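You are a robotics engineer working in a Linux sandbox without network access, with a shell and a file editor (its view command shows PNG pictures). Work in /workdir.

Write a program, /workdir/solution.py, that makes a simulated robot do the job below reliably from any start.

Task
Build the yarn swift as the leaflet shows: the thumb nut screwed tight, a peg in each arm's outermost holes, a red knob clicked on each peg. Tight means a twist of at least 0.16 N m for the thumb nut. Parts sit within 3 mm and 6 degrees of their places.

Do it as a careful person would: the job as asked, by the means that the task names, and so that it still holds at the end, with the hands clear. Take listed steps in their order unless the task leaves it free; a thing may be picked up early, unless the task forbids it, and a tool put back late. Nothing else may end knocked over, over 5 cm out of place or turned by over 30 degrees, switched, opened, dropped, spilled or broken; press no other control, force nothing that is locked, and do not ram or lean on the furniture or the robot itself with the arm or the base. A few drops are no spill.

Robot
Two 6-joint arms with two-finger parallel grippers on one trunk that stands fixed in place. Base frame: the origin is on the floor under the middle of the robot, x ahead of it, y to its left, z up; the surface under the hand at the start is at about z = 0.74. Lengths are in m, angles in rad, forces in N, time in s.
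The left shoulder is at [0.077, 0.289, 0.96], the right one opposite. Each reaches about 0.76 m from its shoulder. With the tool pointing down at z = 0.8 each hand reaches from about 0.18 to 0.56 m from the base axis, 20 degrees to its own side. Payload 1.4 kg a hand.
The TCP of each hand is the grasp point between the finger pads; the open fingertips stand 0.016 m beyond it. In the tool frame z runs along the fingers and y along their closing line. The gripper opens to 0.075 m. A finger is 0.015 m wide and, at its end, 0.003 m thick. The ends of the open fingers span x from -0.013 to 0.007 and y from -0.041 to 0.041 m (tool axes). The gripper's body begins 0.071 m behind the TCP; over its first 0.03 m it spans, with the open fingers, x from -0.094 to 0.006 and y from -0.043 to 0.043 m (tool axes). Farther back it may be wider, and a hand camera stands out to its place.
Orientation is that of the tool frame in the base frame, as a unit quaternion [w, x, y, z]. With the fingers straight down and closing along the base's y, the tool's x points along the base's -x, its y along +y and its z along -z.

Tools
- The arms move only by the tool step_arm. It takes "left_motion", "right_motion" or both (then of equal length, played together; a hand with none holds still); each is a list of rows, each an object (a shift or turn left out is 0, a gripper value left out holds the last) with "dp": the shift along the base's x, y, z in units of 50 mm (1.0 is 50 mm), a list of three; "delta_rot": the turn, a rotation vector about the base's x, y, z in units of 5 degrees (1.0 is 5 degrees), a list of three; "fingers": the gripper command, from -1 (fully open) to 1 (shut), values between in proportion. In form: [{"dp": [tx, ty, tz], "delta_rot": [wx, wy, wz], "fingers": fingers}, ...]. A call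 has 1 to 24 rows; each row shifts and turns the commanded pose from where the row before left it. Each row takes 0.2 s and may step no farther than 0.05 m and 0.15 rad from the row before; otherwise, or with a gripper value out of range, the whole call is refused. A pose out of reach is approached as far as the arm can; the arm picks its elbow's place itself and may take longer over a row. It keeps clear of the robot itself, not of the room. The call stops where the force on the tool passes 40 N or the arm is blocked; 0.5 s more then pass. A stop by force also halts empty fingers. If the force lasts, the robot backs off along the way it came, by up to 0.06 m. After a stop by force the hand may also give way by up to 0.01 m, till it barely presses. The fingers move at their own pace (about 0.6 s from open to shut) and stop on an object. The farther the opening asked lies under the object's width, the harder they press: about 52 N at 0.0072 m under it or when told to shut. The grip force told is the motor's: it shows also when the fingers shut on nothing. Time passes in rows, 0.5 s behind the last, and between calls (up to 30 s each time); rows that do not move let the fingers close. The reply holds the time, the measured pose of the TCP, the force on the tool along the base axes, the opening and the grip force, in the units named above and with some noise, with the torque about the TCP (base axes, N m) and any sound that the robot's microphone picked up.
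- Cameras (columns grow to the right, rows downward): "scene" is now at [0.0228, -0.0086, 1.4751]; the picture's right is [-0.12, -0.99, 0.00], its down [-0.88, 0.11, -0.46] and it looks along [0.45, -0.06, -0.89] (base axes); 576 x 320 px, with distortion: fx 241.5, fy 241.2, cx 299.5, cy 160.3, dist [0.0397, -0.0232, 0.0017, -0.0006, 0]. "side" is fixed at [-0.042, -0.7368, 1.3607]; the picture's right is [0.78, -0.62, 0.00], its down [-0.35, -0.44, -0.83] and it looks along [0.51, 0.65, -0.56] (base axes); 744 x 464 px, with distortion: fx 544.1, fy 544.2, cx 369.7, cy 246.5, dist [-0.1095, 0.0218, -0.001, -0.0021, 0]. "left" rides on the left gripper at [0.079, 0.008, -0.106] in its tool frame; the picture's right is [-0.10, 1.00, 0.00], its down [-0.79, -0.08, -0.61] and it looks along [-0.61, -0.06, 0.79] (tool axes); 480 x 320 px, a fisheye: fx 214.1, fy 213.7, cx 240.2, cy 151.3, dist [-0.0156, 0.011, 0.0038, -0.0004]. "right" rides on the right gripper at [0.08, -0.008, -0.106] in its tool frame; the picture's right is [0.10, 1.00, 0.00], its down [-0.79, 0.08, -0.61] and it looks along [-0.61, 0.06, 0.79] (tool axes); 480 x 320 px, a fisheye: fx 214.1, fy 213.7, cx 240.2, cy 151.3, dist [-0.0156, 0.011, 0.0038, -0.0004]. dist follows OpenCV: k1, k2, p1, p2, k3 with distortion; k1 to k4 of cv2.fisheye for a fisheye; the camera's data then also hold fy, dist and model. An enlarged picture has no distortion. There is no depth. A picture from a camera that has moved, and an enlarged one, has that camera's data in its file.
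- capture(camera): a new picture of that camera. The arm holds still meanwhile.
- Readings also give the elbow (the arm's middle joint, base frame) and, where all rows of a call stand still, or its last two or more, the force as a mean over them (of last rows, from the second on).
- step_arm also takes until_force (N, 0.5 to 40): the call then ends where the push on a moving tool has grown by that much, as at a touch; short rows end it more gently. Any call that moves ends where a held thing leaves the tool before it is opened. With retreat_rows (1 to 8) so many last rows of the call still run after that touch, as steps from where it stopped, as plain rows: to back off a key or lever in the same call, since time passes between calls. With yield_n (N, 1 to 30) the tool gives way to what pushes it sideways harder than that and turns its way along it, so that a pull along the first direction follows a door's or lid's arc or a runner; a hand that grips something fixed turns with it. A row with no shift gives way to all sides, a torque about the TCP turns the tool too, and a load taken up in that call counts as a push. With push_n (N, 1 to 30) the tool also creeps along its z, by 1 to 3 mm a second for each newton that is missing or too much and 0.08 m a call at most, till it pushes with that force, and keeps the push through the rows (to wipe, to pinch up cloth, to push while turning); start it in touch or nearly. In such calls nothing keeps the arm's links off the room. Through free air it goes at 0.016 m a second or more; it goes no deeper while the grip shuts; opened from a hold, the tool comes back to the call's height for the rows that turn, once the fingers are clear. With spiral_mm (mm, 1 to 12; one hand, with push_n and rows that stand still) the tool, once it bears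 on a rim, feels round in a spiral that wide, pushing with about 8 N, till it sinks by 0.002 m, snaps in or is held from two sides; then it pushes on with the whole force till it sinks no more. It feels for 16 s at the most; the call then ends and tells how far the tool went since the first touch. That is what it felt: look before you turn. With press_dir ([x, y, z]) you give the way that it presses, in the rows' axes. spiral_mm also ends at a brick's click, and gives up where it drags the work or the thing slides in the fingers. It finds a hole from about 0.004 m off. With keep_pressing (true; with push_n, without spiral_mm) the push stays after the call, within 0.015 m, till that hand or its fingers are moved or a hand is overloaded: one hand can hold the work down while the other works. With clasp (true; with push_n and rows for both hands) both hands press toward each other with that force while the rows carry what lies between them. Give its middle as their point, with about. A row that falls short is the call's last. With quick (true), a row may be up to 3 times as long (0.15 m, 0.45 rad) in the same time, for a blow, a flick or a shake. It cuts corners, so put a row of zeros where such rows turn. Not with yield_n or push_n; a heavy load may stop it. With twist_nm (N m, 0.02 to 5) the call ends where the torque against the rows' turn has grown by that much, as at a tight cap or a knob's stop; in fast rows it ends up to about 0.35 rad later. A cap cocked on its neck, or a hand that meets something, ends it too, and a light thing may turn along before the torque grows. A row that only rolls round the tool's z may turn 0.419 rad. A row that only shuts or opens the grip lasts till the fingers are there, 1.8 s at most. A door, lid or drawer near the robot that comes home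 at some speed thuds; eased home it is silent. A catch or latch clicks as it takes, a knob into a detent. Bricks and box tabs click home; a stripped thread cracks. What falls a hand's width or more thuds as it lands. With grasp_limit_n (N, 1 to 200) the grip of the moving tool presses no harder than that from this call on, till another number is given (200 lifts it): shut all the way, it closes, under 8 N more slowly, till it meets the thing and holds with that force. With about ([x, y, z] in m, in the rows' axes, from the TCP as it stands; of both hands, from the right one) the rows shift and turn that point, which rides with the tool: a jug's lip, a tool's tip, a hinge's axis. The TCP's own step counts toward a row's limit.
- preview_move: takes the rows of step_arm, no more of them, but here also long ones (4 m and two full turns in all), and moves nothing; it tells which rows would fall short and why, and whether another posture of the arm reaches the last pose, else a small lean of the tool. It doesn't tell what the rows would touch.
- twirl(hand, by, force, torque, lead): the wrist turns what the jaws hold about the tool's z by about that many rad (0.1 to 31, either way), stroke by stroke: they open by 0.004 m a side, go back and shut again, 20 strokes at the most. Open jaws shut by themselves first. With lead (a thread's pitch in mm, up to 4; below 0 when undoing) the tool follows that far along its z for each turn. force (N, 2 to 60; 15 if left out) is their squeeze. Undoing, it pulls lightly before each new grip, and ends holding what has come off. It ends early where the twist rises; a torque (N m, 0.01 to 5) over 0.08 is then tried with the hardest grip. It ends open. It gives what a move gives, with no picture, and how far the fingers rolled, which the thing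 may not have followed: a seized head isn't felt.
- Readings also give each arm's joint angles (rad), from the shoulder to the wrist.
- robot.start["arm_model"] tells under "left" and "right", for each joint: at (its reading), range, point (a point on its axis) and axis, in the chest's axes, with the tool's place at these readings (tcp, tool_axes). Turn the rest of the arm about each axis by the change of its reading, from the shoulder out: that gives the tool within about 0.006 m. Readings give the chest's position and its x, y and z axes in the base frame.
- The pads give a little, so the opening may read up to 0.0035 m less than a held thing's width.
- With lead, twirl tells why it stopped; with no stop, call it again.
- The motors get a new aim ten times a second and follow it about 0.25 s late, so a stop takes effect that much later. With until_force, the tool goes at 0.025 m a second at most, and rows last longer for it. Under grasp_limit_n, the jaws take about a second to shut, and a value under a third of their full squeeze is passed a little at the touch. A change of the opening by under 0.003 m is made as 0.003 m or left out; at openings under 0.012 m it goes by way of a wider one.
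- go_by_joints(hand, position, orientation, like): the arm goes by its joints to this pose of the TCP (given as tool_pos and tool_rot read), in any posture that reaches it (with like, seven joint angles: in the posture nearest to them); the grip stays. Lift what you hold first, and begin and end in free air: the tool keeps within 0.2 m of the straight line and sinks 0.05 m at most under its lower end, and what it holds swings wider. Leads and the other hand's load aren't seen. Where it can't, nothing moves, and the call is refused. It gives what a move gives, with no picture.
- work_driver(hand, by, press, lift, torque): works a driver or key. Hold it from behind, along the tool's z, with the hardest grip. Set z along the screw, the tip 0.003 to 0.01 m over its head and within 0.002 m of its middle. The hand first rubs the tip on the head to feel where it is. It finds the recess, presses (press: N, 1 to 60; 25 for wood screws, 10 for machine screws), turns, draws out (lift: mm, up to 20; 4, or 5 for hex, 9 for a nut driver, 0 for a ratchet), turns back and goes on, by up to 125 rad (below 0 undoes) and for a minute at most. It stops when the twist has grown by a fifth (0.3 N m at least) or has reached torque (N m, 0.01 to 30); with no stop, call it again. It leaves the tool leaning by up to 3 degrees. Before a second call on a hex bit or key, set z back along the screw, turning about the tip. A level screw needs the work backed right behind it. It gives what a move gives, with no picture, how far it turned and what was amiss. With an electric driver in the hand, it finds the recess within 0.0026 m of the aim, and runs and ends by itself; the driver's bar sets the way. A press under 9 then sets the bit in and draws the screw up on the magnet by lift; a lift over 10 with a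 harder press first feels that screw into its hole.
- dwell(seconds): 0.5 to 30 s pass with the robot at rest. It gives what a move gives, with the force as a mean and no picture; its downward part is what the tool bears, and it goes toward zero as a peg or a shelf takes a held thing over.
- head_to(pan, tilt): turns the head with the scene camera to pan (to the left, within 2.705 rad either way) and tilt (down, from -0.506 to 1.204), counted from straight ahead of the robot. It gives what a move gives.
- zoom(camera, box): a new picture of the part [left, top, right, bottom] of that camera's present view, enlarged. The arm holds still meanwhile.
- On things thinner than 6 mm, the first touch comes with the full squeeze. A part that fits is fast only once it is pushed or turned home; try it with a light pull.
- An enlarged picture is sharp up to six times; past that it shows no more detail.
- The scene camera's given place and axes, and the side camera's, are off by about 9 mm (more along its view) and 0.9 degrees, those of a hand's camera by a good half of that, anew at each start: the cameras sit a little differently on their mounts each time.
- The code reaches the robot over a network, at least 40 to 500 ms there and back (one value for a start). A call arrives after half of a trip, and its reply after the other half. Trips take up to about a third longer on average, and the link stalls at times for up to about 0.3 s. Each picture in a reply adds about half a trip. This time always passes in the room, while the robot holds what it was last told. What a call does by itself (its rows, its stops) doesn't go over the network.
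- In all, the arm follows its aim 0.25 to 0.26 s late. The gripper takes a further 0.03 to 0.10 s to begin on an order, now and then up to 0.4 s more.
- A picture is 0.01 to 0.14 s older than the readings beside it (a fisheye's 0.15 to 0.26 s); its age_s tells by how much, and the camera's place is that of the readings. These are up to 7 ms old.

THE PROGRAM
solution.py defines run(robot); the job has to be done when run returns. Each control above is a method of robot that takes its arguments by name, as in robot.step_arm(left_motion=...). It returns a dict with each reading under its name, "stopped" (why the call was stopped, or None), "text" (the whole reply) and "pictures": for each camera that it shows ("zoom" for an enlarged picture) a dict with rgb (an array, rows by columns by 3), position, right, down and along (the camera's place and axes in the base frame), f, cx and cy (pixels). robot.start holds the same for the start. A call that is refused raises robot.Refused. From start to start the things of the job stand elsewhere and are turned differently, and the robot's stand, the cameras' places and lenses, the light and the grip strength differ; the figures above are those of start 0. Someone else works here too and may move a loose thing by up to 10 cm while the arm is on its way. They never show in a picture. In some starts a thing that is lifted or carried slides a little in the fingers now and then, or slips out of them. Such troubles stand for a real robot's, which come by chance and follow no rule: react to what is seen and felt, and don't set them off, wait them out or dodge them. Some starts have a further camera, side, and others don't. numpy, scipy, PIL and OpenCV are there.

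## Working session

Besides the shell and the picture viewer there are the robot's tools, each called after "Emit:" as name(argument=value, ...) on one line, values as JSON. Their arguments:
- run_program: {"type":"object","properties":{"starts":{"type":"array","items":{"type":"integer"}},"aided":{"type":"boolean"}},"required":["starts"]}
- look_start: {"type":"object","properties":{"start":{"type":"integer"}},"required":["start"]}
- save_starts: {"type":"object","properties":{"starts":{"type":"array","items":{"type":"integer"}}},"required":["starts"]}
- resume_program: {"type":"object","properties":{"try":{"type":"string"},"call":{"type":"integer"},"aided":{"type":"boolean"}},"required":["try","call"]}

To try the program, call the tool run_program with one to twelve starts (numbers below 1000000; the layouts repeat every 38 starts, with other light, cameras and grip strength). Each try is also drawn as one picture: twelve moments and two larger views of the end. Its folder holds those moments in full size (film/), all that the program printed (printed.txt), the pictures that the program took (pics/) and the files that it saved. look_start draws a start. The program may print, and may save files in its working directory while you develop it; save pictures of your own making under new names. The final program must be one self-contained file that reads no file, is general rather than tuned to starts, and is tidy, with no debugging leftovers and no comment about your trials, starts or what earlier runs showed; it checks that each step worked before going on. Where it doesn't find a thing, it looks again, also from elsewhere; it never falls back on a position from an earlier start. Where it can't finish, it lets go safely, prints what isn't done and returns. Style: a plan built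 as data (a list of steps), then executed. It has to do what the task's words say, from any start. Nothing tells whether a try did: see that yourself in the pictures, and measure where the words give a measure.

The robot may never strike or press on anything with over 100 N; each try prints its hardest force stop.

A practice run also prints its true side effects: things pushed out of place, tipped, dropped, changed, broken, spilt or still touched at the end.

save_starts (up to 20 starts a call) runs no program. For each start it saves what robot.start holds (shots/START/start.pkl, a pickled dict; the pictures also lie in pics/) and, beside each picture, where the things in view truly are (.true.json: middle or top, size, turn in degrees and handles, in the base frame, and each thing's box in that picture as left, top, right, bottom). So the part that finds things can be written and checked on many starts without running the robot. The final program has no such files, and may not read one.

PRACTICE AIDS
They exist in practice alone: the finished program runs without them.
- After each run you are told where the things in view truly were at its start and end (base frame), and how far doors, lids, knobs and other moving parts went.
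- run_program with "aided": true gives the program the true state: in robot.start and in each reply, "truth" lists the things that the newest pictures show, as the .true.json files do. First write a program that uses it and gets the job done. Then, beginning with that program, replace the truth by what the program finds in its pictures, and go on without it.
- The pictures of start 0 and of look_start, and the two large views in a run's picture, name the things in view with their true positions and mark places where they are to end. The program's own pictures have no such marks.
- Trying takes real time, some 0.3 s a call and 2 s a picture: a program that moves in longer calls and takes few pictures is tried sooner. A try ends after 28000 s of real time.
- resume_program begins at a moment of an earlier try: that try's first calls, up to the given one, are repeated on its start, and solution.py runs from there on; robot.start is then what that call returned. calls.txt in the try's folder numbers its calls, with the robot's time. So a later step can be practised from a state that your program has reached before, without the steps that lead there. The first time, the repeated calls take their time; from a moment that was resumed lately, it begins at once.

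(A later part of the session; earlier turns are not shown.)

```bash
cd /workdir && cat src/h_skills.py
```

```text
# --------------------------------------------------------------------------- handling the parts

# degrees by which a part may lean when it is set down, the best first; a peg is laid down
LEANS = {**dict.fromkeys(KIT, (0, 12, -12, 22, -22, 32, -32)), **dict.fromkeys(BARS, (0,)),
         "peg": (90, 75, 60, 45, 30, -30, -45, -60, -75, -90)}
ASKEW = {"spacer": 1.2, "washer": 3, "nut": 2, "peg": 2, "knob": 2.5}     # degrees it may lean going on
NUT_HOME, THREAD = 0.077, 0.00125
SNUG, TIGHT, FIRM = 0.13, 0.19, 0.27                      # N m on the nut, beyond the wrist's friction
ROCK = 6 * DEG                                            # how far the arms give way to a push


class Fitter(Hands):
    """Taking, setting down, turning and fitting."""

    def __init__(self, robot):
        super().__init__(robot)
        self.wound, self.idle = 0.0, []                   # the nut's turns, and the twists that they took

    def take(self, plan):
        """Picks a part up; gives False, with the hand over it, if it lies otherwise than planned."""
        arm, part, width = plan.arm, plan.part, GRIPS[plan.part.kind][0]
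        part.T, offset = plan.stance, inv(plan.stance) @ plan.at
        self.park(but=arm)
        self.travel(arm, plan.at @ HOVER, width + GAPE)
        self.inspect(arm, part)
        change = untwist(inv(plan.stance) @ part.T)
        if np.linalg.norm(change[:3]) > 0.008 or np.linalg.norm(change[3:]) > 6 * DEG:
            return False
        at = part.T @ offset
        arm.move(shifted(at, Z * 0.002), pace=0.015)
        if arm.trim(at, PADS, np.diag([2 * MM, 2 * MM, 1.5 * MM] + [1.5 * DEG] * 3), 5) > 3:
            raise Setback(f"the {arm.hand} hand does not get round the {part.kind}")
        arm.grip(0)
        if not -0.0045 < arm.opening - width < 0.002:
            raise Setback(f"the fingers have not closed on the {part.kind}")
        if part.kind not in BARS:                         # once lifted, its distance is hard to tell
            self.look(arm, free=[part])
        T = inv(arm.T) @ part.T
        axis = T[:3, 1] if part.kind in BARS else T[:3, 2]
        T = turned(T, swing(axis, Y * axis if part.kind in BARS else axis - Y * axis), PADS)
        self.forget(part)
        part.T = part.home = shifted(T, -Y * T[1, 3])
        part.carried, part.solids, arm.load = True, part.solids + SHADED.get(part.kind, []), part
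        arm.move(shifted(arm.T, 0.035 * (Z if part.kind in (*BARS, *FIXTURES) else -arm.T[:3, 2])), pace=0.012)
        return True

    def let_go(self, arm, rise):
        part, arm.load = arm.load, None
        part = Body(part.kind, arm.T @ part.T)
        self.bodies.append(part)
        arm.grip(arm.opening + 0.013)
        arm.move(shifted(arm.T, Z * rise), pace=0.02)
        return part

    def set_down(self, arm, seats):
        """Stands the part in a hand on one of some places on the board."""
        part = arm.load
        plan = self.choose_put(arm, seats, 0.01, LEANS[part.kind]) if seats else Plan(np.inf)
        if plan.cost == np.inf:
            raise Setback(f"there is no place to set the {part.kind} down")
        self.travel(arm, shifted(plan.put, Z * 0.03) @ inv(part.T))
        self.look(arm, apply(arm.T, part.middle), [part])
        arm.move(shifted(plan.put, -Z * 0.003) @ inv(part.T), pace=0.01, free=False)
        part = self.let_go(arm, 0.05)
        x, y, _ = apply(inv(self.bodies[0].T), part.middle)
        yaw = np.arctan2(*part.T[1::-1, 2 * (part.kind == "peg")]) - yaw_of(self.bodies[0].T)
        part.T = self.bodies[0].T @ rests(part.kind, x, y, yaw, part.kind == "peg")[0]
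        self.inspect(arm, part)

    def put_aside(self, arm):
        self.set_down(arm, self.free_spots(arm.load, arm.T[:3, 3]))

    def relocate(self, part):
        """Moves a part that is awkward to take to a free spot."""
        spots, leans = self.free_spots(part, part.p), LEANS[part.kind]
        plan = self.choose(part, spots, 0.01, leans)
        if plan.cost < np.inf:
            if self.take(plan):
                self.set_down(plan.arm, spots)
            return
        for rotor, angle in itertools.product(self.built("lower arm"), (45, 22, -22, 90)):
            with supposing(rotor, rotor.T @ flat(0, 0, 0, angle * DEG)):
                plan = self.choose(part, spots, 0.01, leans)
            if plan.cost < np.inf:
                self.turn_arms(angle * DEG)
                return self.relocate(part)
        self.distrust(part)
        raise Setback(f"no hand can take the {part.kind}")

    def pushes(self, angle):
        """Ways to turn the arms with the side of the shut fingers: costs, hands and tool poses."""
        rotor, sign = self.one("lower arm"), np.sign(angle)
        corners = np.vstack([solid.samples for solid in gripper(0).solids])
        spokes = yaw_of(rotor.T) + np.arange(0, 4, 1 if self.built("upper arm") else 2) * np.pi / 2
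        for arm in self.arms:
            ways, costs = [], []
            for skew, pitch in itertools.product(range(-90, 91, 30), (0, 12, 24)):
                R = turn(Z * (arm.chain.bearing(rotor.p) + skew * DEG)) @ turn(-Y * pitch * DEG) @ DOWN
                points = corners @ R.T
                tips = points[points[:, 2] < points[:, 2].min() + 0.016]
                for spoke, radius in itertools.product(spokes, (0.075, 0.11)):
                    ways.append([])
                    costs.append(0.002 * pitch ** 2 + 0.5 * (radius < 0.1))
                    for step in np.r_[-sign * 0.014 / radius, np.linspace(0, angle, 5)]:
                        out = heading(spoke + step)
                        ahead = sign * np.cross(Z, out)
                        ways[-1].append(pose(rotor.p + radius * out - (0.015 + (tips @ ahead).max()) * ahead
                                             + Z * (0.002 - tips[:, 2].min()), R))
            ways = np.array(ways)
            lifted = nudged(ways[:, [0, -1]], np.r_[Z * 0.04, 0, 0, 0])
            costs = costs + 3 * strain(arm, np.concatenate([ways, lifted], 1)).mean(1)
            yield from ((cost, arm, way) for cost, way in zip(costs, ways) if cost < np.inf)

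    def push_arms(self, angle):
        """Turns the arms in one push; gives False if no hand can."""
        rotor, rooms, solids = self.one("lower arm"), [], hand_solids(0)
        for step in np.r_[0, np.linspace(0, angle, 5)]:
            with supposing(rotor, rotor.T @ flat(0, 0, 0, step)):
                rooms.append(self.room(*self.swift()[1:]))
        for _, arm, way in sorted(self.pushes(angle), key=lambda push: push[0]):
            if arm.load is None and all(room.gap(solids, shifted(T, Z * rise), 0.012) > 0.01
                                        for room, T in zip(rooms, way) for rise in (0, 0.04)):
                break
        else:
            return False
        self.park(but=arm)
        self.travel(arm, shifted(way[0], Z * 0.04), 0)
        before = flat(*rotor.p, yaw_of(rotor.T))
        self.look(arm, free=self.swift())
        if abs(wrap(yaw_of(rotor.T) - yaw_of(before))) < 4 * DEG:
            way = nudged(way, np.r_[rotor.p - before[:3, 3], 0, 0, 0])
            arm.move(way[0], pace=0.015)
            arm.follow(np.vstack([arm.line(*way[1:], pace=0.008)]), free=False)
            arm.move(shifted(arm.T, unit(way[-2, :3, 3] - way[-1, :3, 3]) * 0.003 + Z * 0.04), pace=0.02)
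            rotor.place(flat(*rotor.p, yaw_of(before) + angle))
            self.look(arm, free=self.swift())
        return True

    def turn_arms(self, angle, within=7 * DEG):
        """Turns the arms about the bolt by an angle."""
        rotor, foot = self.one("lower arm"), self.one("foot")
        left, most = angle, 100 * DEG
        goal = yaw_of(rotor.T) - yaw_of(foot.T) + angle
        for _ in range(10):
            if abs(left) < within:
                return
            if not self.push_arms(left / np.ceil(abs(left) / most)):
                most /= 2
            left = wrap(goal - yaw_of(rotor.T) + yaw_of(foot.T))
        raise Setback("the arms do not turn as they should")

    def line_up(self, arm, base, seat, entry, other, farther):
        """Brings the part in a hand over its seat, so that the shoulder alone lowers it in.

        Unless the other hand sees better, the part is taken to be so much farther off than it looks.
        """
        part, free = arm.load, [arm.load] + list(dict.fromkeys(self.swift() + base.chain))
        part.slack = 1.0
        for attempt in range(5):
            self.look(arm, apply(base.T @ seat, Z * entry), free,
                      wide=attempt == 0 or part.kind in BARS)
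            if base.support < 0.2 and base.seen > 30:
                raise Setback(f"the {base.kind} is not where it was")
            if other:
                self.cross_look(arm, other, base)
            held = shifted(part.T, farther * part.slack * unit(part.p - arm.mount[:3, 3]))
            (q,), (margin,) = arm.solve(shifted(base.T @ seat, Z * entry) @ inv(held), arm.q)
            if margin < 0 or np.linalg.norm(rotvec((inv(arm.T) @ arm.forward(q)[0][0])[:3, :3])) > 15 * DEG:
                raise Setback(f"the {part.kind} has turned in the fingers, or its place has")
            motion = arm.forward(q)[1][0][:, 1]
            motion, rate = motion / motion[2], np.eye(6)[1] / motion[2]
            askew, spin = ASKEW.get(part.kind, 1.5) * DEG, (1.5 if part.kind in LAPPED else 8) * DEG
            slack = np.diag([0.6 * MM, 0.6 * MM, 0, askew, askew, spin])
            slack[2], before = 0.002 * motion, arm.q
            left = arm.trim(arm.forward(q + 0.0055 * rate)[0][0], part.p, slack)
            if attempt and left < 1.6 and np.abs(arm.q - before).max() < 0.012:
                break
        return rate

    def insert(self, arm, base, seat):
        """Fits the part in a hand to its seat and lets go of it."""
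        part, entry = arm.load, FITS[arm.load.kind][2]
        plan = self.choose_put(arm, [(0, base.T @ seat)], entry)
        part.tries += 1
        if plan.cost == np.inf:
            raise Setback(f"the {arm.hand} hand does not reach the {part.kind}'s place")
        seat = inv(base.T) @ plan.put

        def tool(height):
            return shifted(base.T @ seat, Z * height) @ inv(part.T)

        def height():
            return (arm.T @ part.T - base.T @ seat)[2, 3]

        finish = {"peg": self.press_peg, "knob": self.press_knob}.get(part.kind, self.slide_down)
        self.park(but=arm)
        self.travel(arm, tool(entry + 0.02))
        other = None if part.kind in BARS else self.watcher(arm, plan.put[:3, 3] + Z * entry)
        for farther in (0, -0.002, 0.002, -0.004):
            rate = self.line_up(arm, base, seat, entry, other, farther)
            path = [arm.q - rate * (height() - entry + 0.007) * t for t in (1 / 3, 2 / 3, 1)]
            arm.follow(path, free=False)
            if height() > entry - 0.003:
                arm.follow(path[-1:], free=False, push=4)
            if finish(arm, tool, height):
                break
            print(f"the {part.kind} did not go in; once more")
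            arm.move(tool(max(height(), 0) + 0.005), tool(entry + 0.012), pace=0.012, free=False)
        else:
            raise Setback(f"the {part.kind} does not go in")
        part = self.let_go(arm, 0.045 if part.kind in ("peg", "knob") else max(entry + 0.012, 0.03))
        part.mount(base, spun_like(seat, inv(base.T) @ part.T) if part.kind == "lower arm" else seat)
        free = dict.fromkeys(self.swift() + [body for body in part.chain if body.kind in PLAY])
        self.look(arm, part.middle, list(free), wide=True)
        if part.support < 0.2 and part.seen > 10:
            self.forget(part)
            raise Setback(f"the {part.kind} is not seen in its place")

    def slide_down(self, arm, tool, height):
        """Lowers a part that has met the bolt's end down the bolt."""
        part, entry = arm.load, FITS[arm.load.kind][2]
        if height() > entry - 0.002:
            return False
        for level in (0.014, -0.004) if part.kind in LAPPED else (-0.004,):
            for aim in np.linspace(height(), level, int(abs(height() - level) / 0.02) + 2)[1:]:
                arm.move(tool(aim), pace=0.008, free=False)
                if height() > max(aim, 0) + 0.011:
                    return False
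            if level > 0:
                self.look(arm, apply(arm.T, part.p), [part] + self.swift())
                arm.trim(tool(level), part.p, np.diag([2 * MM, 2 * MM, 3 * MM, 2 * DEG, 2 * DEG, 0.8 * DEG]), 4)
        tips = apply(inv(part.T), np.vstack([solid.corners for solid in FINGERS[1]]))[:, 2].min()
        if height() + min(tips, 0) > 0.002:
            arm.move(tool(-0.004), free=False, push=5)
            arm.relax()
        return height() + min(tips, 0) < 0.0045

    def rocked(self, T, tilt):
        """A tool pose at an arm's end, when the arms have given way by a tilt."""
        hub = self.one("lower arm").p
        return turned(T, np.cross(Z, unit((T[:3, 3] - hub) * [1, 1, 0])) * tilt, hub)

    def press_peg(self, arm, tool, height):
        """Pushes a peg home; one that has missed its hole stands too high at the arms' stop."""
        path = arm.line(tool(0.002), self.rocked(tool(0), ROCK), pace=0.006)
        arm.follow(path, free=False)
        if height() > -0.013:
            arm.follow(path[-1:], free=False, push=4)
        if height() > -0.0115:
            return False
        arm.press(-7 * Z)
        arm.move(self.rocked(tool(0), DEG), pace=0.008, free=False)
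        return True

    def press_knob(self, arm, tool, height):
        """Presses a knob on, harder and harder, till it is heard to snap."""
        arm.heard = ""
        arm.move(self.rocked(tool(0), ROCK), pace=0.006, free=False)
        way = self.rocked(pose(arm.T[:3, 3]), 2 * ROCK)[:3, :3] @ -Z       # inward, lest the swift tip
        for force in (8, 12, 15, 18, 21, 24):
            arm.press(force * way)
            if "snap" in arm.heard or "click" in arm.heard:
                arm.relax()
                arm.move(self.rocked(tool(0), DEG), pace=0.008, free=False)
                return True
            if height() < -0.035:
                break
        arm.relax()
        return False

    def stroke(self, nut):
        """The hand, grasp and yaws of the longest clockwise turn that can be given the nut."""
        best = (-np.inf,)
        for arm, pitch in itertools.product(self.arms, range(0, 25, 6)):
            yaws, way = arm.chain.bearing(nut.p) + np.arange(135, -136, -7.5) * DEG, grasp("nut", pitch * DEG)
            poses = np.array([[flat(*nut.p[:2], TOP + z, yaw) @ way for z in (NUT_HOME, 0.105)] for yaw in yaws])
            runs = itertools.groupby(zip(np.isfinite(strain(arm, poses)).all(1), yaws), key=lambda r: r[0])
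            for run in ([yaw for _, yaw in group] for ok, group in runs if ok):
                best = max(best, (len(run) - 0.4 * pitch, arm, way, np.array(run)), key=lambda b: b[0])
        if len(best) == 1 or len(best[3]) < 6:
            raise Setback("no hand can turn the nut")
        return best[1:]

    def wind(self, arm, path):
        """One stroke on the gripped nut. Once it is snug, it is pressed hard, so that the feet
        hold on the board, and turned on. Gives the steps made and the twist then reached."""
        done, twists = 0, []
        while done < len(path) - 1 and len(twists) < 5 and max(twists, default=0) < FIRM:
            steps = 2 if twists else 4 if self.wound > 4.4 or not self.idle else 16
            arm.follow(path[done + 1:done + 1 + steps], free=False, push=17 if twists else 9)
            done = min(done + steps, len(path) - 1)
            twist = arm.twist - np.median(self.idle or [min(arm.twist, 0.25)])
            if twists or twist > SNUG:
                twists.append(twist)
            else:
                self.idle.append(arm.twist)
            if twists and self.wound < 3.5:
                raise Setback("the nut binds before it is down")
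        return done, max(twists[1:] + [twist for twist in twists if twist > FIRM], default=0)

    def screw(self, nut):
        """Screws the nut down, stroke by stroke, till it is tight."""
        foot, free = nut.base, self.swift() + [nut]
        arm, way, yaws = self.stroke(nut)

        def tool(yaw, rise=0.002):
            return flat(*(nut.p + Z * rise), yaw) @ way

        self.park(but=arm)
        self.travel(arm, tool(yaws[0], 0.025), 0.055)
        self.look(arm, nut.middle, free, wide=True)
        arm.move(tool(yaws[0]), pace=0.012)
        self.look(arm, nut.middle, free)
        for _ in range(int(10 * 2 * np.pi / np.ptp(yaws))):
            arm.trim(tool(yaws[0]), PADS, np.diag([1.5 * MM] * 3 + [1.5 * DEG] * 2 + [8 * DEG]), 3)
            arm.grip(0)
            if abs(arm.opening - GRIPS["nut"][0]) > 0.003:
                raise Setback("the fingers have not closed on the nut")
            done, twist = self.wind(arm, arm.solve([tool(yaw) for yaw in yaws])[0])
            arm.relax()
            arm.grip(0.055)
            turns = (yaws[0] - yaws[done]) / (2 * np.pi)
            self.wound += turns
            nut.mount(foot, flat(0, 0, max(NUT_HOME, nut.seat[2, 3] - THREAD * turns)))
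            arm.follow(arm.solve([tool(yaw, 0.004) for yaw in yaws[done::-1]])[0])
            self.look(arm, nut.middle, free, wide=self.wound > 4.4)
            if twist > TIGHT and nut.seat[2, 3] < NUT_HOME + 0.004:
                arm.move(tool(yaws[0], 0.025), pace=0.015)
                return
        raise Setback("the nut does not come tight")
```

```bash
cd /workdir && cat src/i_plan.py; cat w.py mk.py
```

```text
# --------------------------------------------------------------------------- the job

class Builder(Fitter):
    """The steps of the plan. Each one returns at once if its result stands already."""

    def __init__(self, robot):
        super().__init__(robot)
        self.sited = self.tight = False
        self.site = None

    def goals(self, kind, seats):
        """Seats as costs and poses. Close to a shoulder, a peg comes down too slanted;
        beyond the bolt, the wrist leans the wrong way for the push that a knob needs."""
        def cost(p):
            return max(0, {"peg": 120 * (0.28 - min(arm.chain.distance(p) for arm in self.arms)),
                           "knob": 40 * (p[0] + 0.03 - self.one("foot").p[0])}.get(kind, 0))
        return [(cost(T[:3, 3]), T) for T in (base.T @ seat for base, seat in seats)]

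    def plan_for(self, part, seats):
        """The best way to bring a part to a seat; the lower arm has to suit the upper one too."""
        goals = self.goals(part.kind, seats)
        for k, (_, T) in enumerate(goals if part.kind == "lower arm" else []):
            with supposing(part, T):
                plans = [self.plan_for(bar, [(part, flat(0, 0, 0, np.pi / 2))])
                         for bar in self.loose("upper arm")]
            goals[k] = min([20.0] + [plan.cost for plan in plans]), T
        return self.choose(part, goals, FITS[part.kind][2])

    def best_turn(self, kind, planner):
        """The turn of the arms, most often none, after which the planner finds the best plan."""
        angles = {"upper arm": (30, -30, 60, -60, 90), "peg": (90, -90, 180), "knob": (90, -90, 180)}
        rotor, best = (self.built("lower arm") or self.all("foot"))[0], (np.inf, 0, Plan(np.inf))
        for angle in np.array((0, *angles.get(kind, ()))) * DEG:
            extra = (2 + abs(angle) / 2) * (angle != 0)
            if best[0] > extra + 4:
                with supposing(rotor, rotor.T @ flat(0, 0, 0, angle)):
                    for plan in planner():
                        best = min(best, (plan.cost + extra, angle, plan), key=lambda b: b[0])
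        return best[1:]

    def fetch(self, kind):
        """Takes a loose part to its seat, or does what has to come before that."""
        parts, seats = self.loose(kind), self.seats(kind)
        ready = [part for part in parts if kind == "peg" or not part.askew]
        angle, plan = self.best_turn(kind, lambda: (self.plan_for(part, seats) for part in ready))
        if plan.cost == np.inf:
            self.relocate(parts[0])
        elif angle:
            self.turn_arms(angle)
        elif self.take(plan):
            self.insert(plan.arm, *seats[plan.seat])

    def carry_on(self, arm):
        """Tries once more to fit the part that a hand is left holding; then takes it anew."""
        part, seats = arm.load, self.seats(arm.load.kind)
        angle, plan = self.best_turn(part.kind, lambda: [self.choose_put(
            arm, self.goals(part.kind, seats), FITS[part.kind][2])])
        if plan.cost == np.inf or part.tries >= (4 if part.kind == "peg" else 2):
            self.put_aside(arm)
        elif angle:
            self.turn_arms(angle)
        else:
            self.insert(arm, *seats[plan.seat])

    def build(self, kind, count=1):
        """Sees to it that so many parts of a kind are in their seats."""
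        for _ in range(12):
            if len(self.built(kind)) >= count:
                return
            holder = next((arm for arm in self.arms if arm.load), None)
            if holder and holder.load.kind != kind:
                self.put_aside(holder)
            elif not holder and not self.loose(kind):
                self.survey(kind)
                if not self.loose(kind) and len(self.built(kind)) < count:
                    raise Setback(f"no {kind} is to be seen")
            else:
                if kind in ("peg", "knob"):               # over a foot the arms bear a push
                    self.align_arms(np.pi / 2, 8 * DEG)
                self.carry_on(holder) if holder else self.fetch(kind)
        raise Setback(f"the {kind} cannot be taken")

    def find_parts(self):
        """Finds the board and the parts; after a setback, checks what was known of them."""
        if not self.bodies:
            self.robot.head_to(pan=-0.05, tilt=1.0)
        else:
            self.take_stock()
        if not self.all("foot") and not self.site or not all(arm.calibrated for arm in self.arms):
            self.survey()
            if not self.all("foot") or not all(arm.calibrated for arm in self.arms):
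                raise Setback("the pictures do not show enough to begin")

    def sites(self, foot, cross):
        """Poses near the foot's own where the swift has room and the hands reach it, with costs."""
        clutter, tall = self.clutter(foot, cross), self.clutter(foot, above=0.05)
        spokes = np.linspace(-0.125, 0.125, 11)[:, None, None] * [X, Y]
        hubs = []
        for shift in itertools.product(np.arange(-0.042, 0.043, 0.014), repeat=2):
            hub, far = foot.p + (*shift, 0), np.hypot(*shift)
            near, farther = sorted(arm.chain.distance(hub) for arm in self.arms)
            if far < 0.043:
                hubs.append((50 * max(0, near - 0.41) + 10 * max(0, farther - 0.5) + 8 * far
                             + 300 * max(0, 0.205 - tall(hub)) + 15 * max(0, 0.13 - clutter(hub)), hub))
        hubs = sorted(hubs, key=lambda h: h[0])
        for cost, hub in hubs[:3] + [h for h in hubs[3:] if np.allclose(h[1], foot.p)]:
            for angle in np.arange(-45, 91, 15) * DEG:
                T = flat(*hub, yaw_of(foot.T) + angle)
                if clutter(apply(T, spokes)).min() > 0.03:
                    yield cost + 0.3 * abs(angle) + 1.0 * (not np.allclose(T, foot.T, atol=1e-3)), T

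    def site_foot(self):
        """Shifts and turns the foot a little, if the hands reach it much better that way."""
        while not self.sited:
            holder = next((arm for arm in self.arms if arm.load), None)
            if holder:
                self.set_down(holder, self.site)
                self.sited = True
                return
            if not self.all("foot") or not self.all("cross foot"):
                self.survey()
            foot, cross, sites = self.one("foot"), self.one("cross foot"), []
            for cost, T in self.sites(foot, cross):
                with supposing(foot, T):
                    sites.append((cost + min(30, self.plan_for(cross, self.seats(cross.kind)).cost), T))
            plan = self.choose(foot, sites, 0.01)
            best = min(sites, key=lambda site: site[0], default=(0, foot.T))[1]
            self.sited = plan.cost == np.inf or np.allclose(best, foot.T, atol=1e-3)
            if not self.sited:
                self.site = [sites[plan.seat]]
                self.take(plan)

    def clear_nook(self):
        """Moves the small parts that the arms would shut in, or that lean under them."""
        for _ in range(8):
            hub = self.one("foot").p
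            parts = [part for part in self.loose("nut") + self.loose("knob")
                     if np.linalg.norm(part.p - hub) < 0.2 and (part.p[0] < 0.3 or part.askew)]
            if not parts or self.built("cross foot") or any(arm.load for arm in self.arms):
                return
            self.relocate(parts[0])

    def tighten(self):
        if not self.tight:
            self.screw(self.built("nut")[0])
            self.tight = True

    def align_arms(self, period=np.pi, within=3 * DEG):
        """Turns the lower arm into line with the foot, or with either foot."""
        self.turn_arms(wrap(yaw_of(self.one("foot").T) - yaw_of(self.one("lower arm").T), period), within)

    def review(self):
        self.take_stock()
        if self.missing():
            raise Setback(f"a {self.missing()[0]} is not in its place")

    def recover(self):
        """Takes all push off the hands, frees empty ones and lifts them clear."""
        for arm in self.arms:
            if arm.T[2, 3] < TOP + 0.2:
                with contextlib.suppress(Setback, self.robot.Refused):
                    arm.shunned.append(arm.q if arm.goal is None else arm.goal)
                    arm.relax()
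                    if arm.load is None and arm.shut:
                        arm.grip(arm.opening + 0.014)
                    room, solids = self.room(), hand_solids(arm.opening, arm.load)
                    rungs = arm.rungs(arm.q, 6)
                    gaps = [room.gap(solids, T, 0.012) for T in arm.forward(np.array(rungs))[0]]
                    arm.follow(rungs[:max(2, np.argmax(gaps) + 1)], free=False)

    def give_up(self):
        """Sets down what the hands hold and takes them away."""
        for arm in self.arms:
            with contextlib.suppress(Setback, self.robot.Refused):
                if arm.load is not None:
                    self.put_aside(arm)
        with contextlib.suppress(Setback, self.robot.Refused):
            self.park()


PLAN = [
    ("find the parts", Builder.find_parts),
    ("set the foot within reach", Builder.site_foot),
    ("clear the room for the swift", Builder.clear_nook),
    ("lap the cross foot over the foot", Builder.build, "cross foot"),
    ("put the spacer on the bolt", Builder.build, "spacer"),
    ("put the washer on the bolt", Builder.build, "washer"),
    ("put the arm with its notch up on the bolt", Builder.build, "lower arm"),
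    ("lap the other arm over it", Builder.build, "upper arm"),
    ("put the thumb nut on the bolt", Builder.build, "nut"),
    ("screw the thumb nut tight", Builder.tighten),
    *[(f"push peg {n} into an outermost hole", Builder.build, "peg", n) for n in (1, 2, 3, 4)],
    *[(f"click knob {n} onto a peg", Builder.build, "knob", n) for n in (1, 2, 3, 4)],
    ("turn the arms into line with the feet", Builder.align_arms),
    ("take the hands away and check the swift", Builder.review),
]
TRIES = 6


def run(robot):
    """Works through the plan; after a setback it goes through it again from the top."""
    builder, setbacks, index = Builder(robot), Counter(), 0
    while index < len(PLAN):
        name, action, *arguments = PLAN[index]
        try:
            action(builder, *arguments)
            index += 1
        except (Setback, robot.Refused) as trouble:
            print(f"{name}: {trouble}")
            setbacks[name] += 1
            builder.recover()
            if setbacks[name] == TRIES:
                builder.give_up()
                print("Not done:", "; ".join(step[0] for step in PLAN[index:]))
                return
            index = 0
    print("The yarn swift is built.")
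import traceback,os
NAMES={'foot':'swift foot','cross foot':'cross foot','spacer':'swift spacer','washer':'thrust washer','nut':'thumb nut','peg':'swift peg','knob':'peg knob','lower arm':'swift arm','upper arm':'swift arm'}
DEPTH=[0]; REC=[None]; T00=time.time()
def ncall(): return BASE[0]+len(REC[0].log)
TRACE=open('trace.txt','w',buffering=1); _print=print
def say(*a): TRACE.write('%4d '%ncall()+' '*DEPTH[0]+' '.join(str(x) for x in a)+'\n')
def print(*a,**k):
    s=' '.join(str(x) for x in a); TRACE.write(s+'\n')
    if not s.startswith(('####','==')): _print('%4d'%ncall(),s[:200])
def brief(x):
    if isinstance(x,Arm): return x.hand
    if isinstance(x,Body): return '%s@%s'%(x.kind,np.round(x.p*1000).astype(int).tolist())
    if isinstance(x,Plan):
        if x.cost==np.inf: return 'NOPLAN'
        if x.stance is None: return 'put c%.1f'%x.cost
        G=inv(x.stance)@x.at; z=G[:3,2]
        return '<c%.1f %s %s pitch %d along %d roll %d tilt %d>'%(x.cost,x.arm.hand,brief(x.part),round(np.degrees(np.arctan2(z[0],-z[2]))),apply(G,PADS)[0]*1000,np.degrees(np.arcsin(G[2,1])),tilt_of(x.part.T)/DEG)
    if isinstance(x,(float,np.floating)): return '%.3f'%x
    if isinstance(x,(bool,int,str,np.bool_)): return str(x)
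    return ''
def traced(cls,name,result=False):
    f=getattr(cls,name)
    def g(s,*a,**k):
        say(name,*[brief(x) for x in a]); DEPTH[0]+=1
        try: out=f(s,*a,**k)
        finally: DEPTH[0]-=1
        if result: say(' ->',name,brief(out))
        return out
    setattr(cls,name,g)
for n in 'take push_arms slide_down press_peg press_knob'.split(): traced(Fitter,n,True)
for n in 'let_go set_down put_aside relocate turn_arms line_up insert screw'.split(): traced(Fitter,n)
for n in 'survey view_from watcher'.split(): traced(Hands,n)
for n in 'inspect forget'.split(): traced(Bench,n)
for n in 'recover give_up'.split(): traced(Builder,n)
def terr(body,arm):
    tru=[r.get('truth') for n,k,r in REC[0].log[-2:] if r.get('truth')]
    T=arm.T@body.T if body.carried else body.T
    h=0.09 if body.kind=='foot' else extent(body.kind)[1]
    c=apply(T,Z*h/2); ts=[t for x in tru for t in x if t['name']==NAMES.get(body.kind) and 'centre' in t]
    if not ts: return ''
    t=min(ts,key=lambda t:np.linalg.norm(t['centre']-c)); s='E%s'%np.round((c-t['centre'])*1000).astype(int).tolist()
    if body.kind in BARS and 'yaw' in t: s+='y%.0f'%(wrap(yaw_of(T)-t['yaw']*DEG,np.pi)/DEG)
    if 'tilt' in t: s+='t%.0f/%.0f'%(tilt_of(T)/DEG,min(t['tilt'],180-t['tilt']))
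    return s.replace(' ','')
def short(v): return '['+' '.join('%.1f'%x for x in v).replace('-0.0','0').replace('0.0','0')+']' if np.abs(v).max()<9.95 else '['+' '.join('%.0f'%x for x in v)+']'
def shown(sight,bodies):
    if not OVERLAYS: return
    ims=[overlay(sight,bodies,k,1,step=4) for k in range(len(sight.views))]
    H=max(i.shape[0] for i in ims); im=np.hstack([np.pad(i,((0,H-i.shape[0]),(0,0),(0,0))) for i in ims])
    Image.fromarray(im).save('o%04d.jpg'%ncall(),quality=90)
_look=Bench.look
def _look2(b,arm,close=None,free=(),wide=False):
    old=[x.T.copy() for x in free]; T0=arm.T; keep=[]; sh=b.shoot
    if STATES: pre=io.BytesIO(); _P(pre).dump((b,(arm,close,list(free),wide)))
    b.shoot=lambda *a,**k:(keep.append(sh(*a,**k)),keep[-1])[1]
    try: return _look(b,arm,close,free,wide)
    finally:
        del b.shoot
        if STATES: open('look%04d.pkl'%ncall(),'wb').write(pre.getvalue())
        if keep:
            shown(keep[0],b.around(arm))
            say('look',short(err(arm.T,T0)),'board %.2f'%b.bodies[0].support,*['| %s %s %.2f/%d %s'%(x.kind,short(untwist(inv(o)@x.T)*np.r_[[1000]*3,[57.3]*3]),x.support,x.seen,terr(x,arm)) for x,o in zip(free,old)])
Bench.look=_look2
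_cross=Bench.cross_look
def _cross2(b,arm,other,base):
    old=arm.load.T.copy(); keep=[]; fit=Sight.fit
    if STATES: pre=io.BytesIO(); _P(pre).dump((b,(arm,other,base)))
    Sight.fit=lambda s,bodies,*a,**k:(keep.append((s,bodies)),fit(s,bodies,*a,**k))[1]
    try: _cross(b,arm,other,base)
    finally: Sight.fit=fit
    if STATES: open('cross%04d.pkl'%ncall(),'wb').write(pre.getvalue())
    s,bodies=keep[-1]; t=bodies[-1]; shown(s,bodies)
    say('cross',short(untwist(inv(old)@inv(arm.T)@t.T)*np.r_[[1000]*3,[57.3]*3]),'%.2f/%d'%(t.support,t.seen),terr(t,arm),'base %.2f/%d'%(base.support,base.seen),terr(base,arm),'' if not np.allclose(old,arm.load.T) else 'IGNORED')
Bench.cross_look=_cross2
_press=Arm.press
def _press2(a,f):
    T=a.T; r=_press(a,f); say('press',short(f),'went',short(err(a.T,T)),'F',short(np.array(r[a.hand+'_force']))); return r
Arm.press=_press2
_cal=Bench.calibrate
def _cal2(b,arm):
    m=arm.mount; s=_cal(b,arm); shown(s,b.around(arm)); say('calibrate',arm.hand,fmt(inv(m)@arm.mount),'off',short(err(arm.T,arm.reading))); return s
Bench.calibrate=_cal2
_ov=Bench.overview
def _ov2(b):
    s=_ov(b); shown(s,b.around()); return s
Bench.overview=_ov2
_find=Search.find
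def _find2(s,kinds,sure=0.55):
    out=_find(s,kinds,sure)
    if kinds: say('find',sure,*['| %s t%d %.2f %s'%(brief(x),tilt_of(x.T)/DEG,x.support,terr(x,None)) for x in out],'MISSING' if len(out)<len(kinds) else '')
    return out
Search.find=_find2
_send=Arm.send
def _send2(a,aims,grip=None,**k):
    n=len(REC[0].log)
    try: return _send(a,aims,grip,**k)
    finally:
        for _,kk,r in REC[0].log[n:]:
            odd={x:r[x] for x in r if x=='heard' or (x=='stopped' and r[x]) or 'hand out' in x or 'leant' in x or 'touch' in x}
            odd.update({l:'' for l in r.get('text','').split('\n') if ': ' not in l and l.strip() and not l.startswith('Pic')})
            if odd: say('!!',a.hand,str(odd)[:200])
        if grip is not None and len(aims)==1: say('grip',brief(float(grip)),'->%.4f'%a.opening)
Arm.send=_send2
_follow=Arm.follow
def _follow2(a,path,grip=None,free=True,push=0.0,**k):
    r=_follow(a,path,grip,free,push,**k)
    if not free: say('push' if push else 'soft',push or '','short of goal',short(err(a.forward(path[-1])[0][0],a.T)),'F',short(np.array(r[a.hand+'_force'])),'tz %.2f'%a.twist,'open %.4f'%a.opening)
    return r
Arm.follow=_follow2
_trim=Arm.trim
def _trim2(a,goal,point,slack,rounds=6):
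    n=ncall(); e0=err(goal@pose(point),a.T@pose(point)); out=_trim(a,goal,point,slack,rounds)
    say('trim',ncall()-n,'x',short(e0),'->',short(err(goal@pose(point),a.T@pose(point))),'left %.1f'%out); return out
Arm.trim=_trim2
_travel=Hands.travel
def _travel2(b,arm,goal,grip=None):
    pre=io.BytesIO(); _P(pre).dump((b,(arm,goal,grip)))
    try: _travel(b,arm,goal,grip)
    except Setback: open('travel%04d.pkl'%ncall(),'wb').write(pre.getvalue()); raise
    say('travel',arm.hand,np.round(goal[:3,3]*1000).astype(int).tolist(),'off',short(err(goal,arm.T)))
Hands.travel=_travel2
class Stop(BaseException): pass
_run=run
def run(robot):
    global Builder
    r=REC[0]=Rec(robot); made=Builder
    if RESUME:
        b,_=restore(r,*RESUME); factory=lambda r:b
        fresh=made(r)
        for x,y in [(b,fresh)]+list(zip(b.arms,fresh.arms))+[(x,Body(x.kind,pose())) for x in b.bodies+[a.load for a in b.arms if a.load]]:
            for k,v in vars(y).items(): vars(x).setdefault(k,v)
    else: factory=made
    done=[0]
    for k,(name,action,*a) in enumerate(PLAN):
        def step(b,*a,action=action,name=name,k=k):
            globals()['Builder']=made
            if ncall()>done[0]:
                done[0]=ncall(); checkpoint(b,'real %.0fs'%(time.time()-T00))
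            if k>=UNTIL or ncall()>MAXCALLS: raise Stop()
            n=ncall(); action(b,*a)
            if ncall()>n: print('#### done:',name,ncall()-n,'calls')
        PLAN[k]=(name,step,*a)
    done[0]=BASE[0]; Builder=factory
    global TRIES; TRIES=min(TRIES,MAXTRIES)
    try: _run(r)
    except Stop: print('stopped')
    except Exception: traceback.print_exc(file=sys.stdout)
    finally:
        for n,k,x in r.log:
            for p in x.get('pictures',{}).values(): p['rgb']=cv2.imencode('.png',np.asarray(p['rgb']))[1] if SAVEPICS else None
        r.save(); print('total calls',ncall(),'real %.0fs'%(time.time()-T00),'cpu %.0f'%time.process_time(),{k:round(v) for k,v in SPENT.items()})
import sys
"""python3 mk.py -> final solution.py ; python3 mk.py w [NAME=value ...] -> with dev wrapper"""
import sys,glob
s=''.join(open(f).read() for f in sorted(glob.glob('/workdir/src/[a-z]_*.py')))
if len(sys.argv)>1:
    s+='\n\n'+open('/workdir/kit.py').read()+'\nRESUME=None;UNTIL=99;MAXCALLS=2500;MAXTRIES=9;OVERLAYS=1;STATES=1;SAVEPICS=1\n'+'\n'.join(sys.argv[2:])+'\n'+open('/workdir/w.py').read()
    if sys.argv[1]!='w': s+=open(sys.argv[1]).read()
open('/workdir/solution.py','w').write(s)
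compile(s,'solution.py','exec')
```

```bash
cd /workdir && python3 mk.py w MAXTRIES=3 && cat dry.sh v.sh && (time ./dry.sh 1 13) 2>&1 | cut -c1-160 | tail -60
```

```text
#!/bin/bash
# dry.sh S... : planner dry run on two cores
cd /workdir; A=(); B=(); i=0; for s in "$@"; do if (( i++ % 2 )); then B+=($s); else A+=($s); fi; done
(OMP_NUM_THREADS=1 python3 t7.py ${A[@]} > tmp/a.txt 2>&1 & OMP_NUM_THREADS=1 python3 t7.py ${B[@]} > tmp/b.txt 2>&1; wait)
cat tmp/a.txt tmp/b.txt | sed -e 's/ along 0 roll 0//g; s/ along 0 roll -0//g; s/pitch /p/g; s/along /a/g; s/roll /r/g; s/ r0\]/]/g' | cut -c1-900
#!/bin/bash
# v.sh RUN FROM TO [grep] : log lines for calls FROM..TO, free-body details shortened
d=$(ls -d /workdir/runs/$1*|head -1); f=$d/trace.txt; [ -f $f ] || f=$d/printed.txt
awk -v a=$2 -v b=$3 '{ if ($1 ~ /^[0-9]+$/) n=$1; if (n>=a && n<=b) print }' $f | sed -e 's/short of goal //' -e 's/lower arm/LA/g' -e 's/upper arm/UA/g' -e 's/cross foot/CF/g' | grep -E "${4:-.}" | cut -c1-${W:-220}
1 [ 0.43 -0.08  0.75] []
   foot[c9.7 r p0 a37] -> [-42.  -0.] 14 cross foot[c4.8 l p-8 a28] yaw 59 spacer[c3.2 r p20] -> [ 95. -20.] 59 spacer[c2.8 l p20] washer[c1.0 l p20] lower arm[
13 [0.48 0.07 0.75] []
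   foot[c12.1 l p16 a-38] -> [-42.   0.] 14 knob[c3.4 r p-12] -> [  47. -200.] 15 cross foot[c4.3 l p0 a27 r5] yaw 59 spacer[c2.3 l p12] washer[c0.5 l p12] lowe

real	0m22.559s
user	0m38.117s
sys	0m0.207s
```

Emit:
run_program(starts=[39,51,56,44], aided=true)

```text
start 39: the program ran to its end; ended at 1237 s after 706 calls; force stops 0; side effects: none; picture: runs/036_start39/film.png
truly, at the start (base frame, m): cross foot middle [0.505, 0.195, 0.758], turned -88.0 degrees; swift spacer middle [0.266, 0.18, 0.762], turned 80.0 degrees; thrust washer middle [0.425, 0.11, 0.76], turned -90.0 degrees; swift arm middle [0.575, 0.135, 0.758], turned -90.0 degrees; swift arm middle [0.575, -0.295, 0.758], turned -90.0 degrees; swift peg middle [0.49, -0.312, 0.796], turned -90.0 degrees; swift peg middle [0.49, -0.357, 0.796], turned -90.0 degrees; swift peg middle [0.49, -0.402, 0.796], turned -90.0 degrees; swift peg middle [0.49, -0.447, 0.796], turned -90.0 degrees; thumb nut middle [0.304, 0.112, 0.758], turned -86.0 degrees; peg knob middle [0.275, -0.34, 0.755], turned -42.0 degrees; peg knob middle [0.452, -0.41, 0.759], turned -108.0 degrees; peg knob middle [0.352, -0.303, 0.759], turned 100.0 degrees; peg knob middle [0.455, -0.209, 0.759], turned -84.0 degrees; swift foot middle [0.435, -0.08, 0.794], turned -45.0 degrees; swift project board middle [0.445, -0.08, 0.753], turned -90.0 degrees
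truly, at the end (base frame, m): cross foot middle [0.385, -0.068, 0.758], turned 44.0 degrees; swift spacer middle [0.385, -0.068, 0.784], turned 17.0 degrees; thrust washer middle [0.386, -0.068, 0.804], turned -118.0 degrees; swift arm middle [0.385, -0.069, 0.816], turned -49.0 degrees; swift arm middle [0.385, -0.069, 0.816], turned -137.0 degrees; swift peg middle [0.28, 0.052, 0.854], turned -36.0 degrees; swift peg middle [0.267, -0.178, 0.853], turned -169.0 degrees; swift peg middle [0.491, -0.189, 0.854], turned -65.0 degrees; swift peg middle [0.503, 0.04, 0.855], turned -37.0 degrees; thumb nut middle [0.385, -0.068, 0.836], turned -116.0 degrees; peg knob middle [0.491, -0.189, 0.901], turned 134.0 degrees; peg knob middle [0.502, 0.04, 0.902], turned -131.0 degrees; peg knob middle [0.28, 0.051, 0.901], turned 33.0 degrees; peg knob middle [0.267, -0.178, 0.9], turned 14.0 degrees; swift foot middle [0.385, -0.068, 0.794], turned -47.0 degrees; swift project board middle [0.445, -0.08, 0.753], turned -90.0 degrees
truly, parts that move: second right window handle turns from 0 (shut) to 90 (open) degrees: 0 at the start, 0 to 0 on the way, 0 at the end
 706 The yarn swift is built.
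 706 total calls 706 real 1625s cpu 107 {'head_to': 1, 'step_arm': 1320, 'capture': 80, 'zoom': 103}

start 51: the program ran to its end; ended at 1120 s after 696 calls; force stops 0; side effects: none; picture: runs/036_start51/film.png
truly, at the start (base frame, m): cross foot middle [0.555, 0.345, 0.758], turned -88.0 degrees; swift spacer middle [0.375, 0.365, 0.766], turned -17.0 degrees; thrust washer middle [0.475, 0.26, 0.76], turned -90.0 degrees; swift arm middle [0.625, 0.285, 0.758], turned -90.0 degrees; swift arm middle [0.625, -0.145, 0.758], turned -90.0 degrees; swift peg middle [0.54, -0.163, 0.796], turned -90.0 degrees; swift peg middle [0.54, -0.208, 0.796], turned -90.0 degrees; swift peg middle [0.54, -0.253, 0.796], turned -90.0 degrees; swift peg middle [0.54, -0.298, 0.796], turned -90.0 degrees; thumb nut middle [0.466, 0.334, 0.758], turned 37.0 degrees; peg knob middle [0.323, -0.01, 0.754], turned 78.0 degrees; peg knob middle [0.561, -0.055, 0.759], turned 87.0 degrees; peg knob middle [0.4, -0.32, 0.759], turned -7.0 degrees; peg knob middle [0.338, -0.053, 0.759], turned -24.0 degrees; swift foot middle [0.485, 0.07, 0.794], turned -45.0 degrees; swift project board middle [0.495, 0.07, 0.753], turned -90.0 degrees
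truly, at the end (base frame, m): cross foot middle [0.447, 0.072, 0.758], turned -123.0 degrees; swift spacer middle [0.447, 0.072, 0.784], turned -65.0 degrees; thrust washer middle [0.447, 0.072, 0.804], turned -110.0 degrees; swift arm middle [0.447, 0.072, 0.816], turned -31.0 degrees; swift arm middle [0.447, 0.072, 0.816], turned -120.0 degrees; swift peg middle [0.585, -0.01, 0.854], turned -76.0 degrees; swift peg middle [0.31, 0.155, 0.854], turned -31.0 degrees; swift peg middle [0.527, 0.212, 0.853], turned -105.0 degrees; swift peg middle [0.369, -0.067, 0.855], turned -50.0 degrees; thumb nut middle [0.447, 0.072, 0.836], turned -10.0 degrees; peg knob middle [0.527, 0.212, 0.9], turned 7.0 degrees; peg knob middle [0.585, -0.01, 0.901], turned -96.0 degrees; peg knob middle [0.31, 0.155, 0.901], turned -44.0 degrees; peg knob middle [0.369, -0.066, 0.902], turned 52.0 degrees; swift foot middle [0.447, 0.072, 0.794], turned -35.0 degrees; red jumper middle [0.533, -0.599, 0.767], its own corners (two of the hem, then the upper outer ends) [[0.542, -0.506, 0.745], [0.585, -0.711, 0.742], [0.522, -0.62, 0.741], [0.51, -0.607, 0.741]], the middle of its top edge [0.605, -0.624, 0.742], 15% lying open
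 696 The yarn swift is built.
 696 total calls 696 real 1575s cpu 116 {'head_to': 0, 'step_arm': 1290, 'capture': 73, 'zoom': 80}

start 56: the program ran to its end; ended at 1441 s after 791 calls; force stops 0; side effects: none; picture: runs/036_start56/film.png
truly, at the start (base frame, m): cross foot middle [0.455, 0.245, 0.758], turned -88.0 degrees; swift spacer middle [0.368, 0.313, 0.766], turned -105.0 degrees; thrust washer middle [0.375, 0.16, 0.76], turned -90.0 degrees; swift arm middle [0.525, 0.185, 0.758], turned -90.0 degrees; swift arm middle [0.525, -0.245, 0.758], turned -90.0 degrees; swift peg middle [0.44, -0.262, 0.796], turned -90.0 degrees; swift peg middle [0.44, -0.307, 0.796], turned -90.0 degrees; swift peg middle [0.44, -0.352, 0.796], turned -90.0 degrees; swift peg middle [0.44, -0.397, 0.796], turned -90.0 degrees; thumb nut middle [0.314, 0.239, 0.758], turned -153.0 degrees; peg knob middle [0.445, -0.157, 0.759], turned 5.0 degrees; peg knob middle [0.343, -0.292, 0.759], turned -25.0 degrees; peg knob middle [0.307, -0.168, 0.759], turned -158.0 degrees; peg knob middle [0.367, -0.195, 0.759], turned -79.0 degrees; swift foot middle [0.385, -0.03, 0.794], turned -45.0 degrees; swift project board middle [0.395, -0.03, 0.753], turned -90.0 degrees
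truly, at the end (base frame, m): cross foot middle [0.381, -0.023, 0.758], turned -141.0 degrees; swift spacer middle [0.381, -0.024, 0.784], turned -154.0 degrees; thrust washer middle [0.381, -0.024, 0.804], turned -109.0 degrees; swift arm middle [0.381, -0.024, 0.816], turned 126.0 degrees; swift arm middle [0.382, -0.024, 0.816], turned 36.0 degrees; swift peg middle [0.251, -0.117, 0.855], turned 83.0 degrees; swift peg middle [0.512, 0.07, 0.853], turned 137.0 degrees; swift peg middle [0.475, -0.154, 0.854], turned 160.0 degrees; swift peg middle [0.288, 0.106, 0.854], turned 115.0 degrees; thumb nut middle [0.381, -0.024, 0.836], turned 171.0 degrees; peg knob middle [0.288, 0.106, 0.901], turned 64.0 degrees; peg knob middle [0.475, -0.154, 0.901], turned -138.0 degrees; peg knob middle [0.252, -0.117, 0.902], turned -48.0 degrees; peg knob middle [0.512, 0.07, 0.9], turned 134.0 degrees; swift foot middle [0.381, -0.024, 0.794], turned -52.0 degrees; swift project board middle [0.395, -0.03, 0.753], turned -90.0 degrees
 742 the knob did not go in; once more
 746 click knob 4 onto a peg: the knob has turned in the fingers, or its place has
 791 The yarn swift is built.
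 791 total calls 791 real 1779s cpu 112 {'head_to': 1, 'step_arm': 1449, 'capture': 87, 'zoom': 116}

start 44: the program ran to its end; ended at 585 s after 373 calls; force stops 0; side effects: none; picture: runs/036_start44/film.png
truly, at the start (base frame, m): cross foot middle [0.505, 0.295, 0.758], turned -88.0 degrees; swift spacer middle [0.273, 0.149, 0.763], turned -121.0 degrees; thrust washer middle [0.425, 0.21, 0.76], turned -90.0 degrees; swift arm middle [0.575, 0.235, 0.758], turned -90.0 degrees; swift arm middle [0.575, -0.195, 0.758], turned -90.0 degrees; swift peg middle [0.49, -0.213, 0.796], turned -90.0 degrees; swift peg middle [0.49, -0.258, 0.796], turned -90.0 degrees; swift peg middle [0.49, -0.303, 0.796], turned -90.0 degrees; swift peg middle [0.49, -0.348, 0.796], turned -90.0 degrees; thumb nut middle [0.263, 0.308, 0.754], turned 91.0 degrees; peg knob middle [0.288, -0.37, 0.759], turned 97.0 degrees; peg knob middle [0.428, -0.203, 0.759], turned -29.0 degrees; peg knob middle [0.358, -0.345, 0.759], turned 177.0 degrees; peg knob middle [0.296, -0.031, 0.759], turned -19.0 degrees; swift foot middle [0.435, 0.02, 0.794], turned -45.0 degrees; swift project board middle [0.445, 0.02, 0.753], turned -90.0 degrees
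truly, at the end (base frame, m): cross foot middle [0.404, 0.05, 0.758], turned 15.0 degrees; swift spacer middle [0.403, 0.05, 0.784], turned -92.0 degrees; thrust washer middle [0.403, 0.05, 0.804], turned -107.0 degrees; swift arm middle [0.403, 0.05, 0.816], turned -45.0 degrees; swift arm middle [0.403, 0.05, 0.816], turned -135.0 degrees; swift peg middle [0.49, -0.212, 0.796], turned -90.0 degrees; swift peg middle [0.49, -0.257, 0.796], turned -90.0 degrees; swift peg middle [0.49, -0.302, 0.796], turned -90.0 degrees; swift peg middle [0.49, -0.347, 0.796], turned -90.0 degrees; thumb nut middle [0.368, 0.303, 0.763], turned 140.0 degrees; peg knob middle [0.288, -0.37, 0.759], turned 97.0 degrees; peg knob middle [0.428, -0.203, 0.759], turned -29.0 degrees; peg knob middle [0.358, -0.345, 0.759], turned 177.0 degrees; peg knob middle [0.296, -0.031, 0.759], turned -19.0 degrees; swift foot middle [0.404, 0.05, 0.794], turned -75.0 degrees; red jumper middle [0.483, -0.649, 0.767], its own corners (two of the hem, then the upper outer ends) [[0.492, -0.556, 0.745], [0.535, -0.761, 0.742], [0.472, -0.67, 0.741], [0.46, -0.657, 0.741]], the middle of its top edge [0.555, -0.674, 0.742], 15% lying open
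 201 put the thumb nut on the bolt: no hand can take the nut
 238 the nut did not go in; once more
 253 the nut did not go in; once more
 266 the nut did not go in; once more
 283 the nut did not go in; once more
 284 put the thumb nut on the bolt: the nut does not go in
 310 the nut did not go in; once more
 323 the nut did not go in; once more
 335 the nut did not go in; once more
 360 the nut did not go in; once more
 361 put the thumb nut on the bolt: the nut does not go in
 373 Not done: put the thumb nut on the bolt; screw the thumb nut tight; push peg 1 into an outermost hole; push peg 2 into an outermost hole; push peg 3 into an outermost hole; push peg 4 into an outermos
 373 total calls 373 real 679s cpu 82 {'head_to': 0, 'step_arm': 457, 'capture': 40, 'zoom': 81}
```

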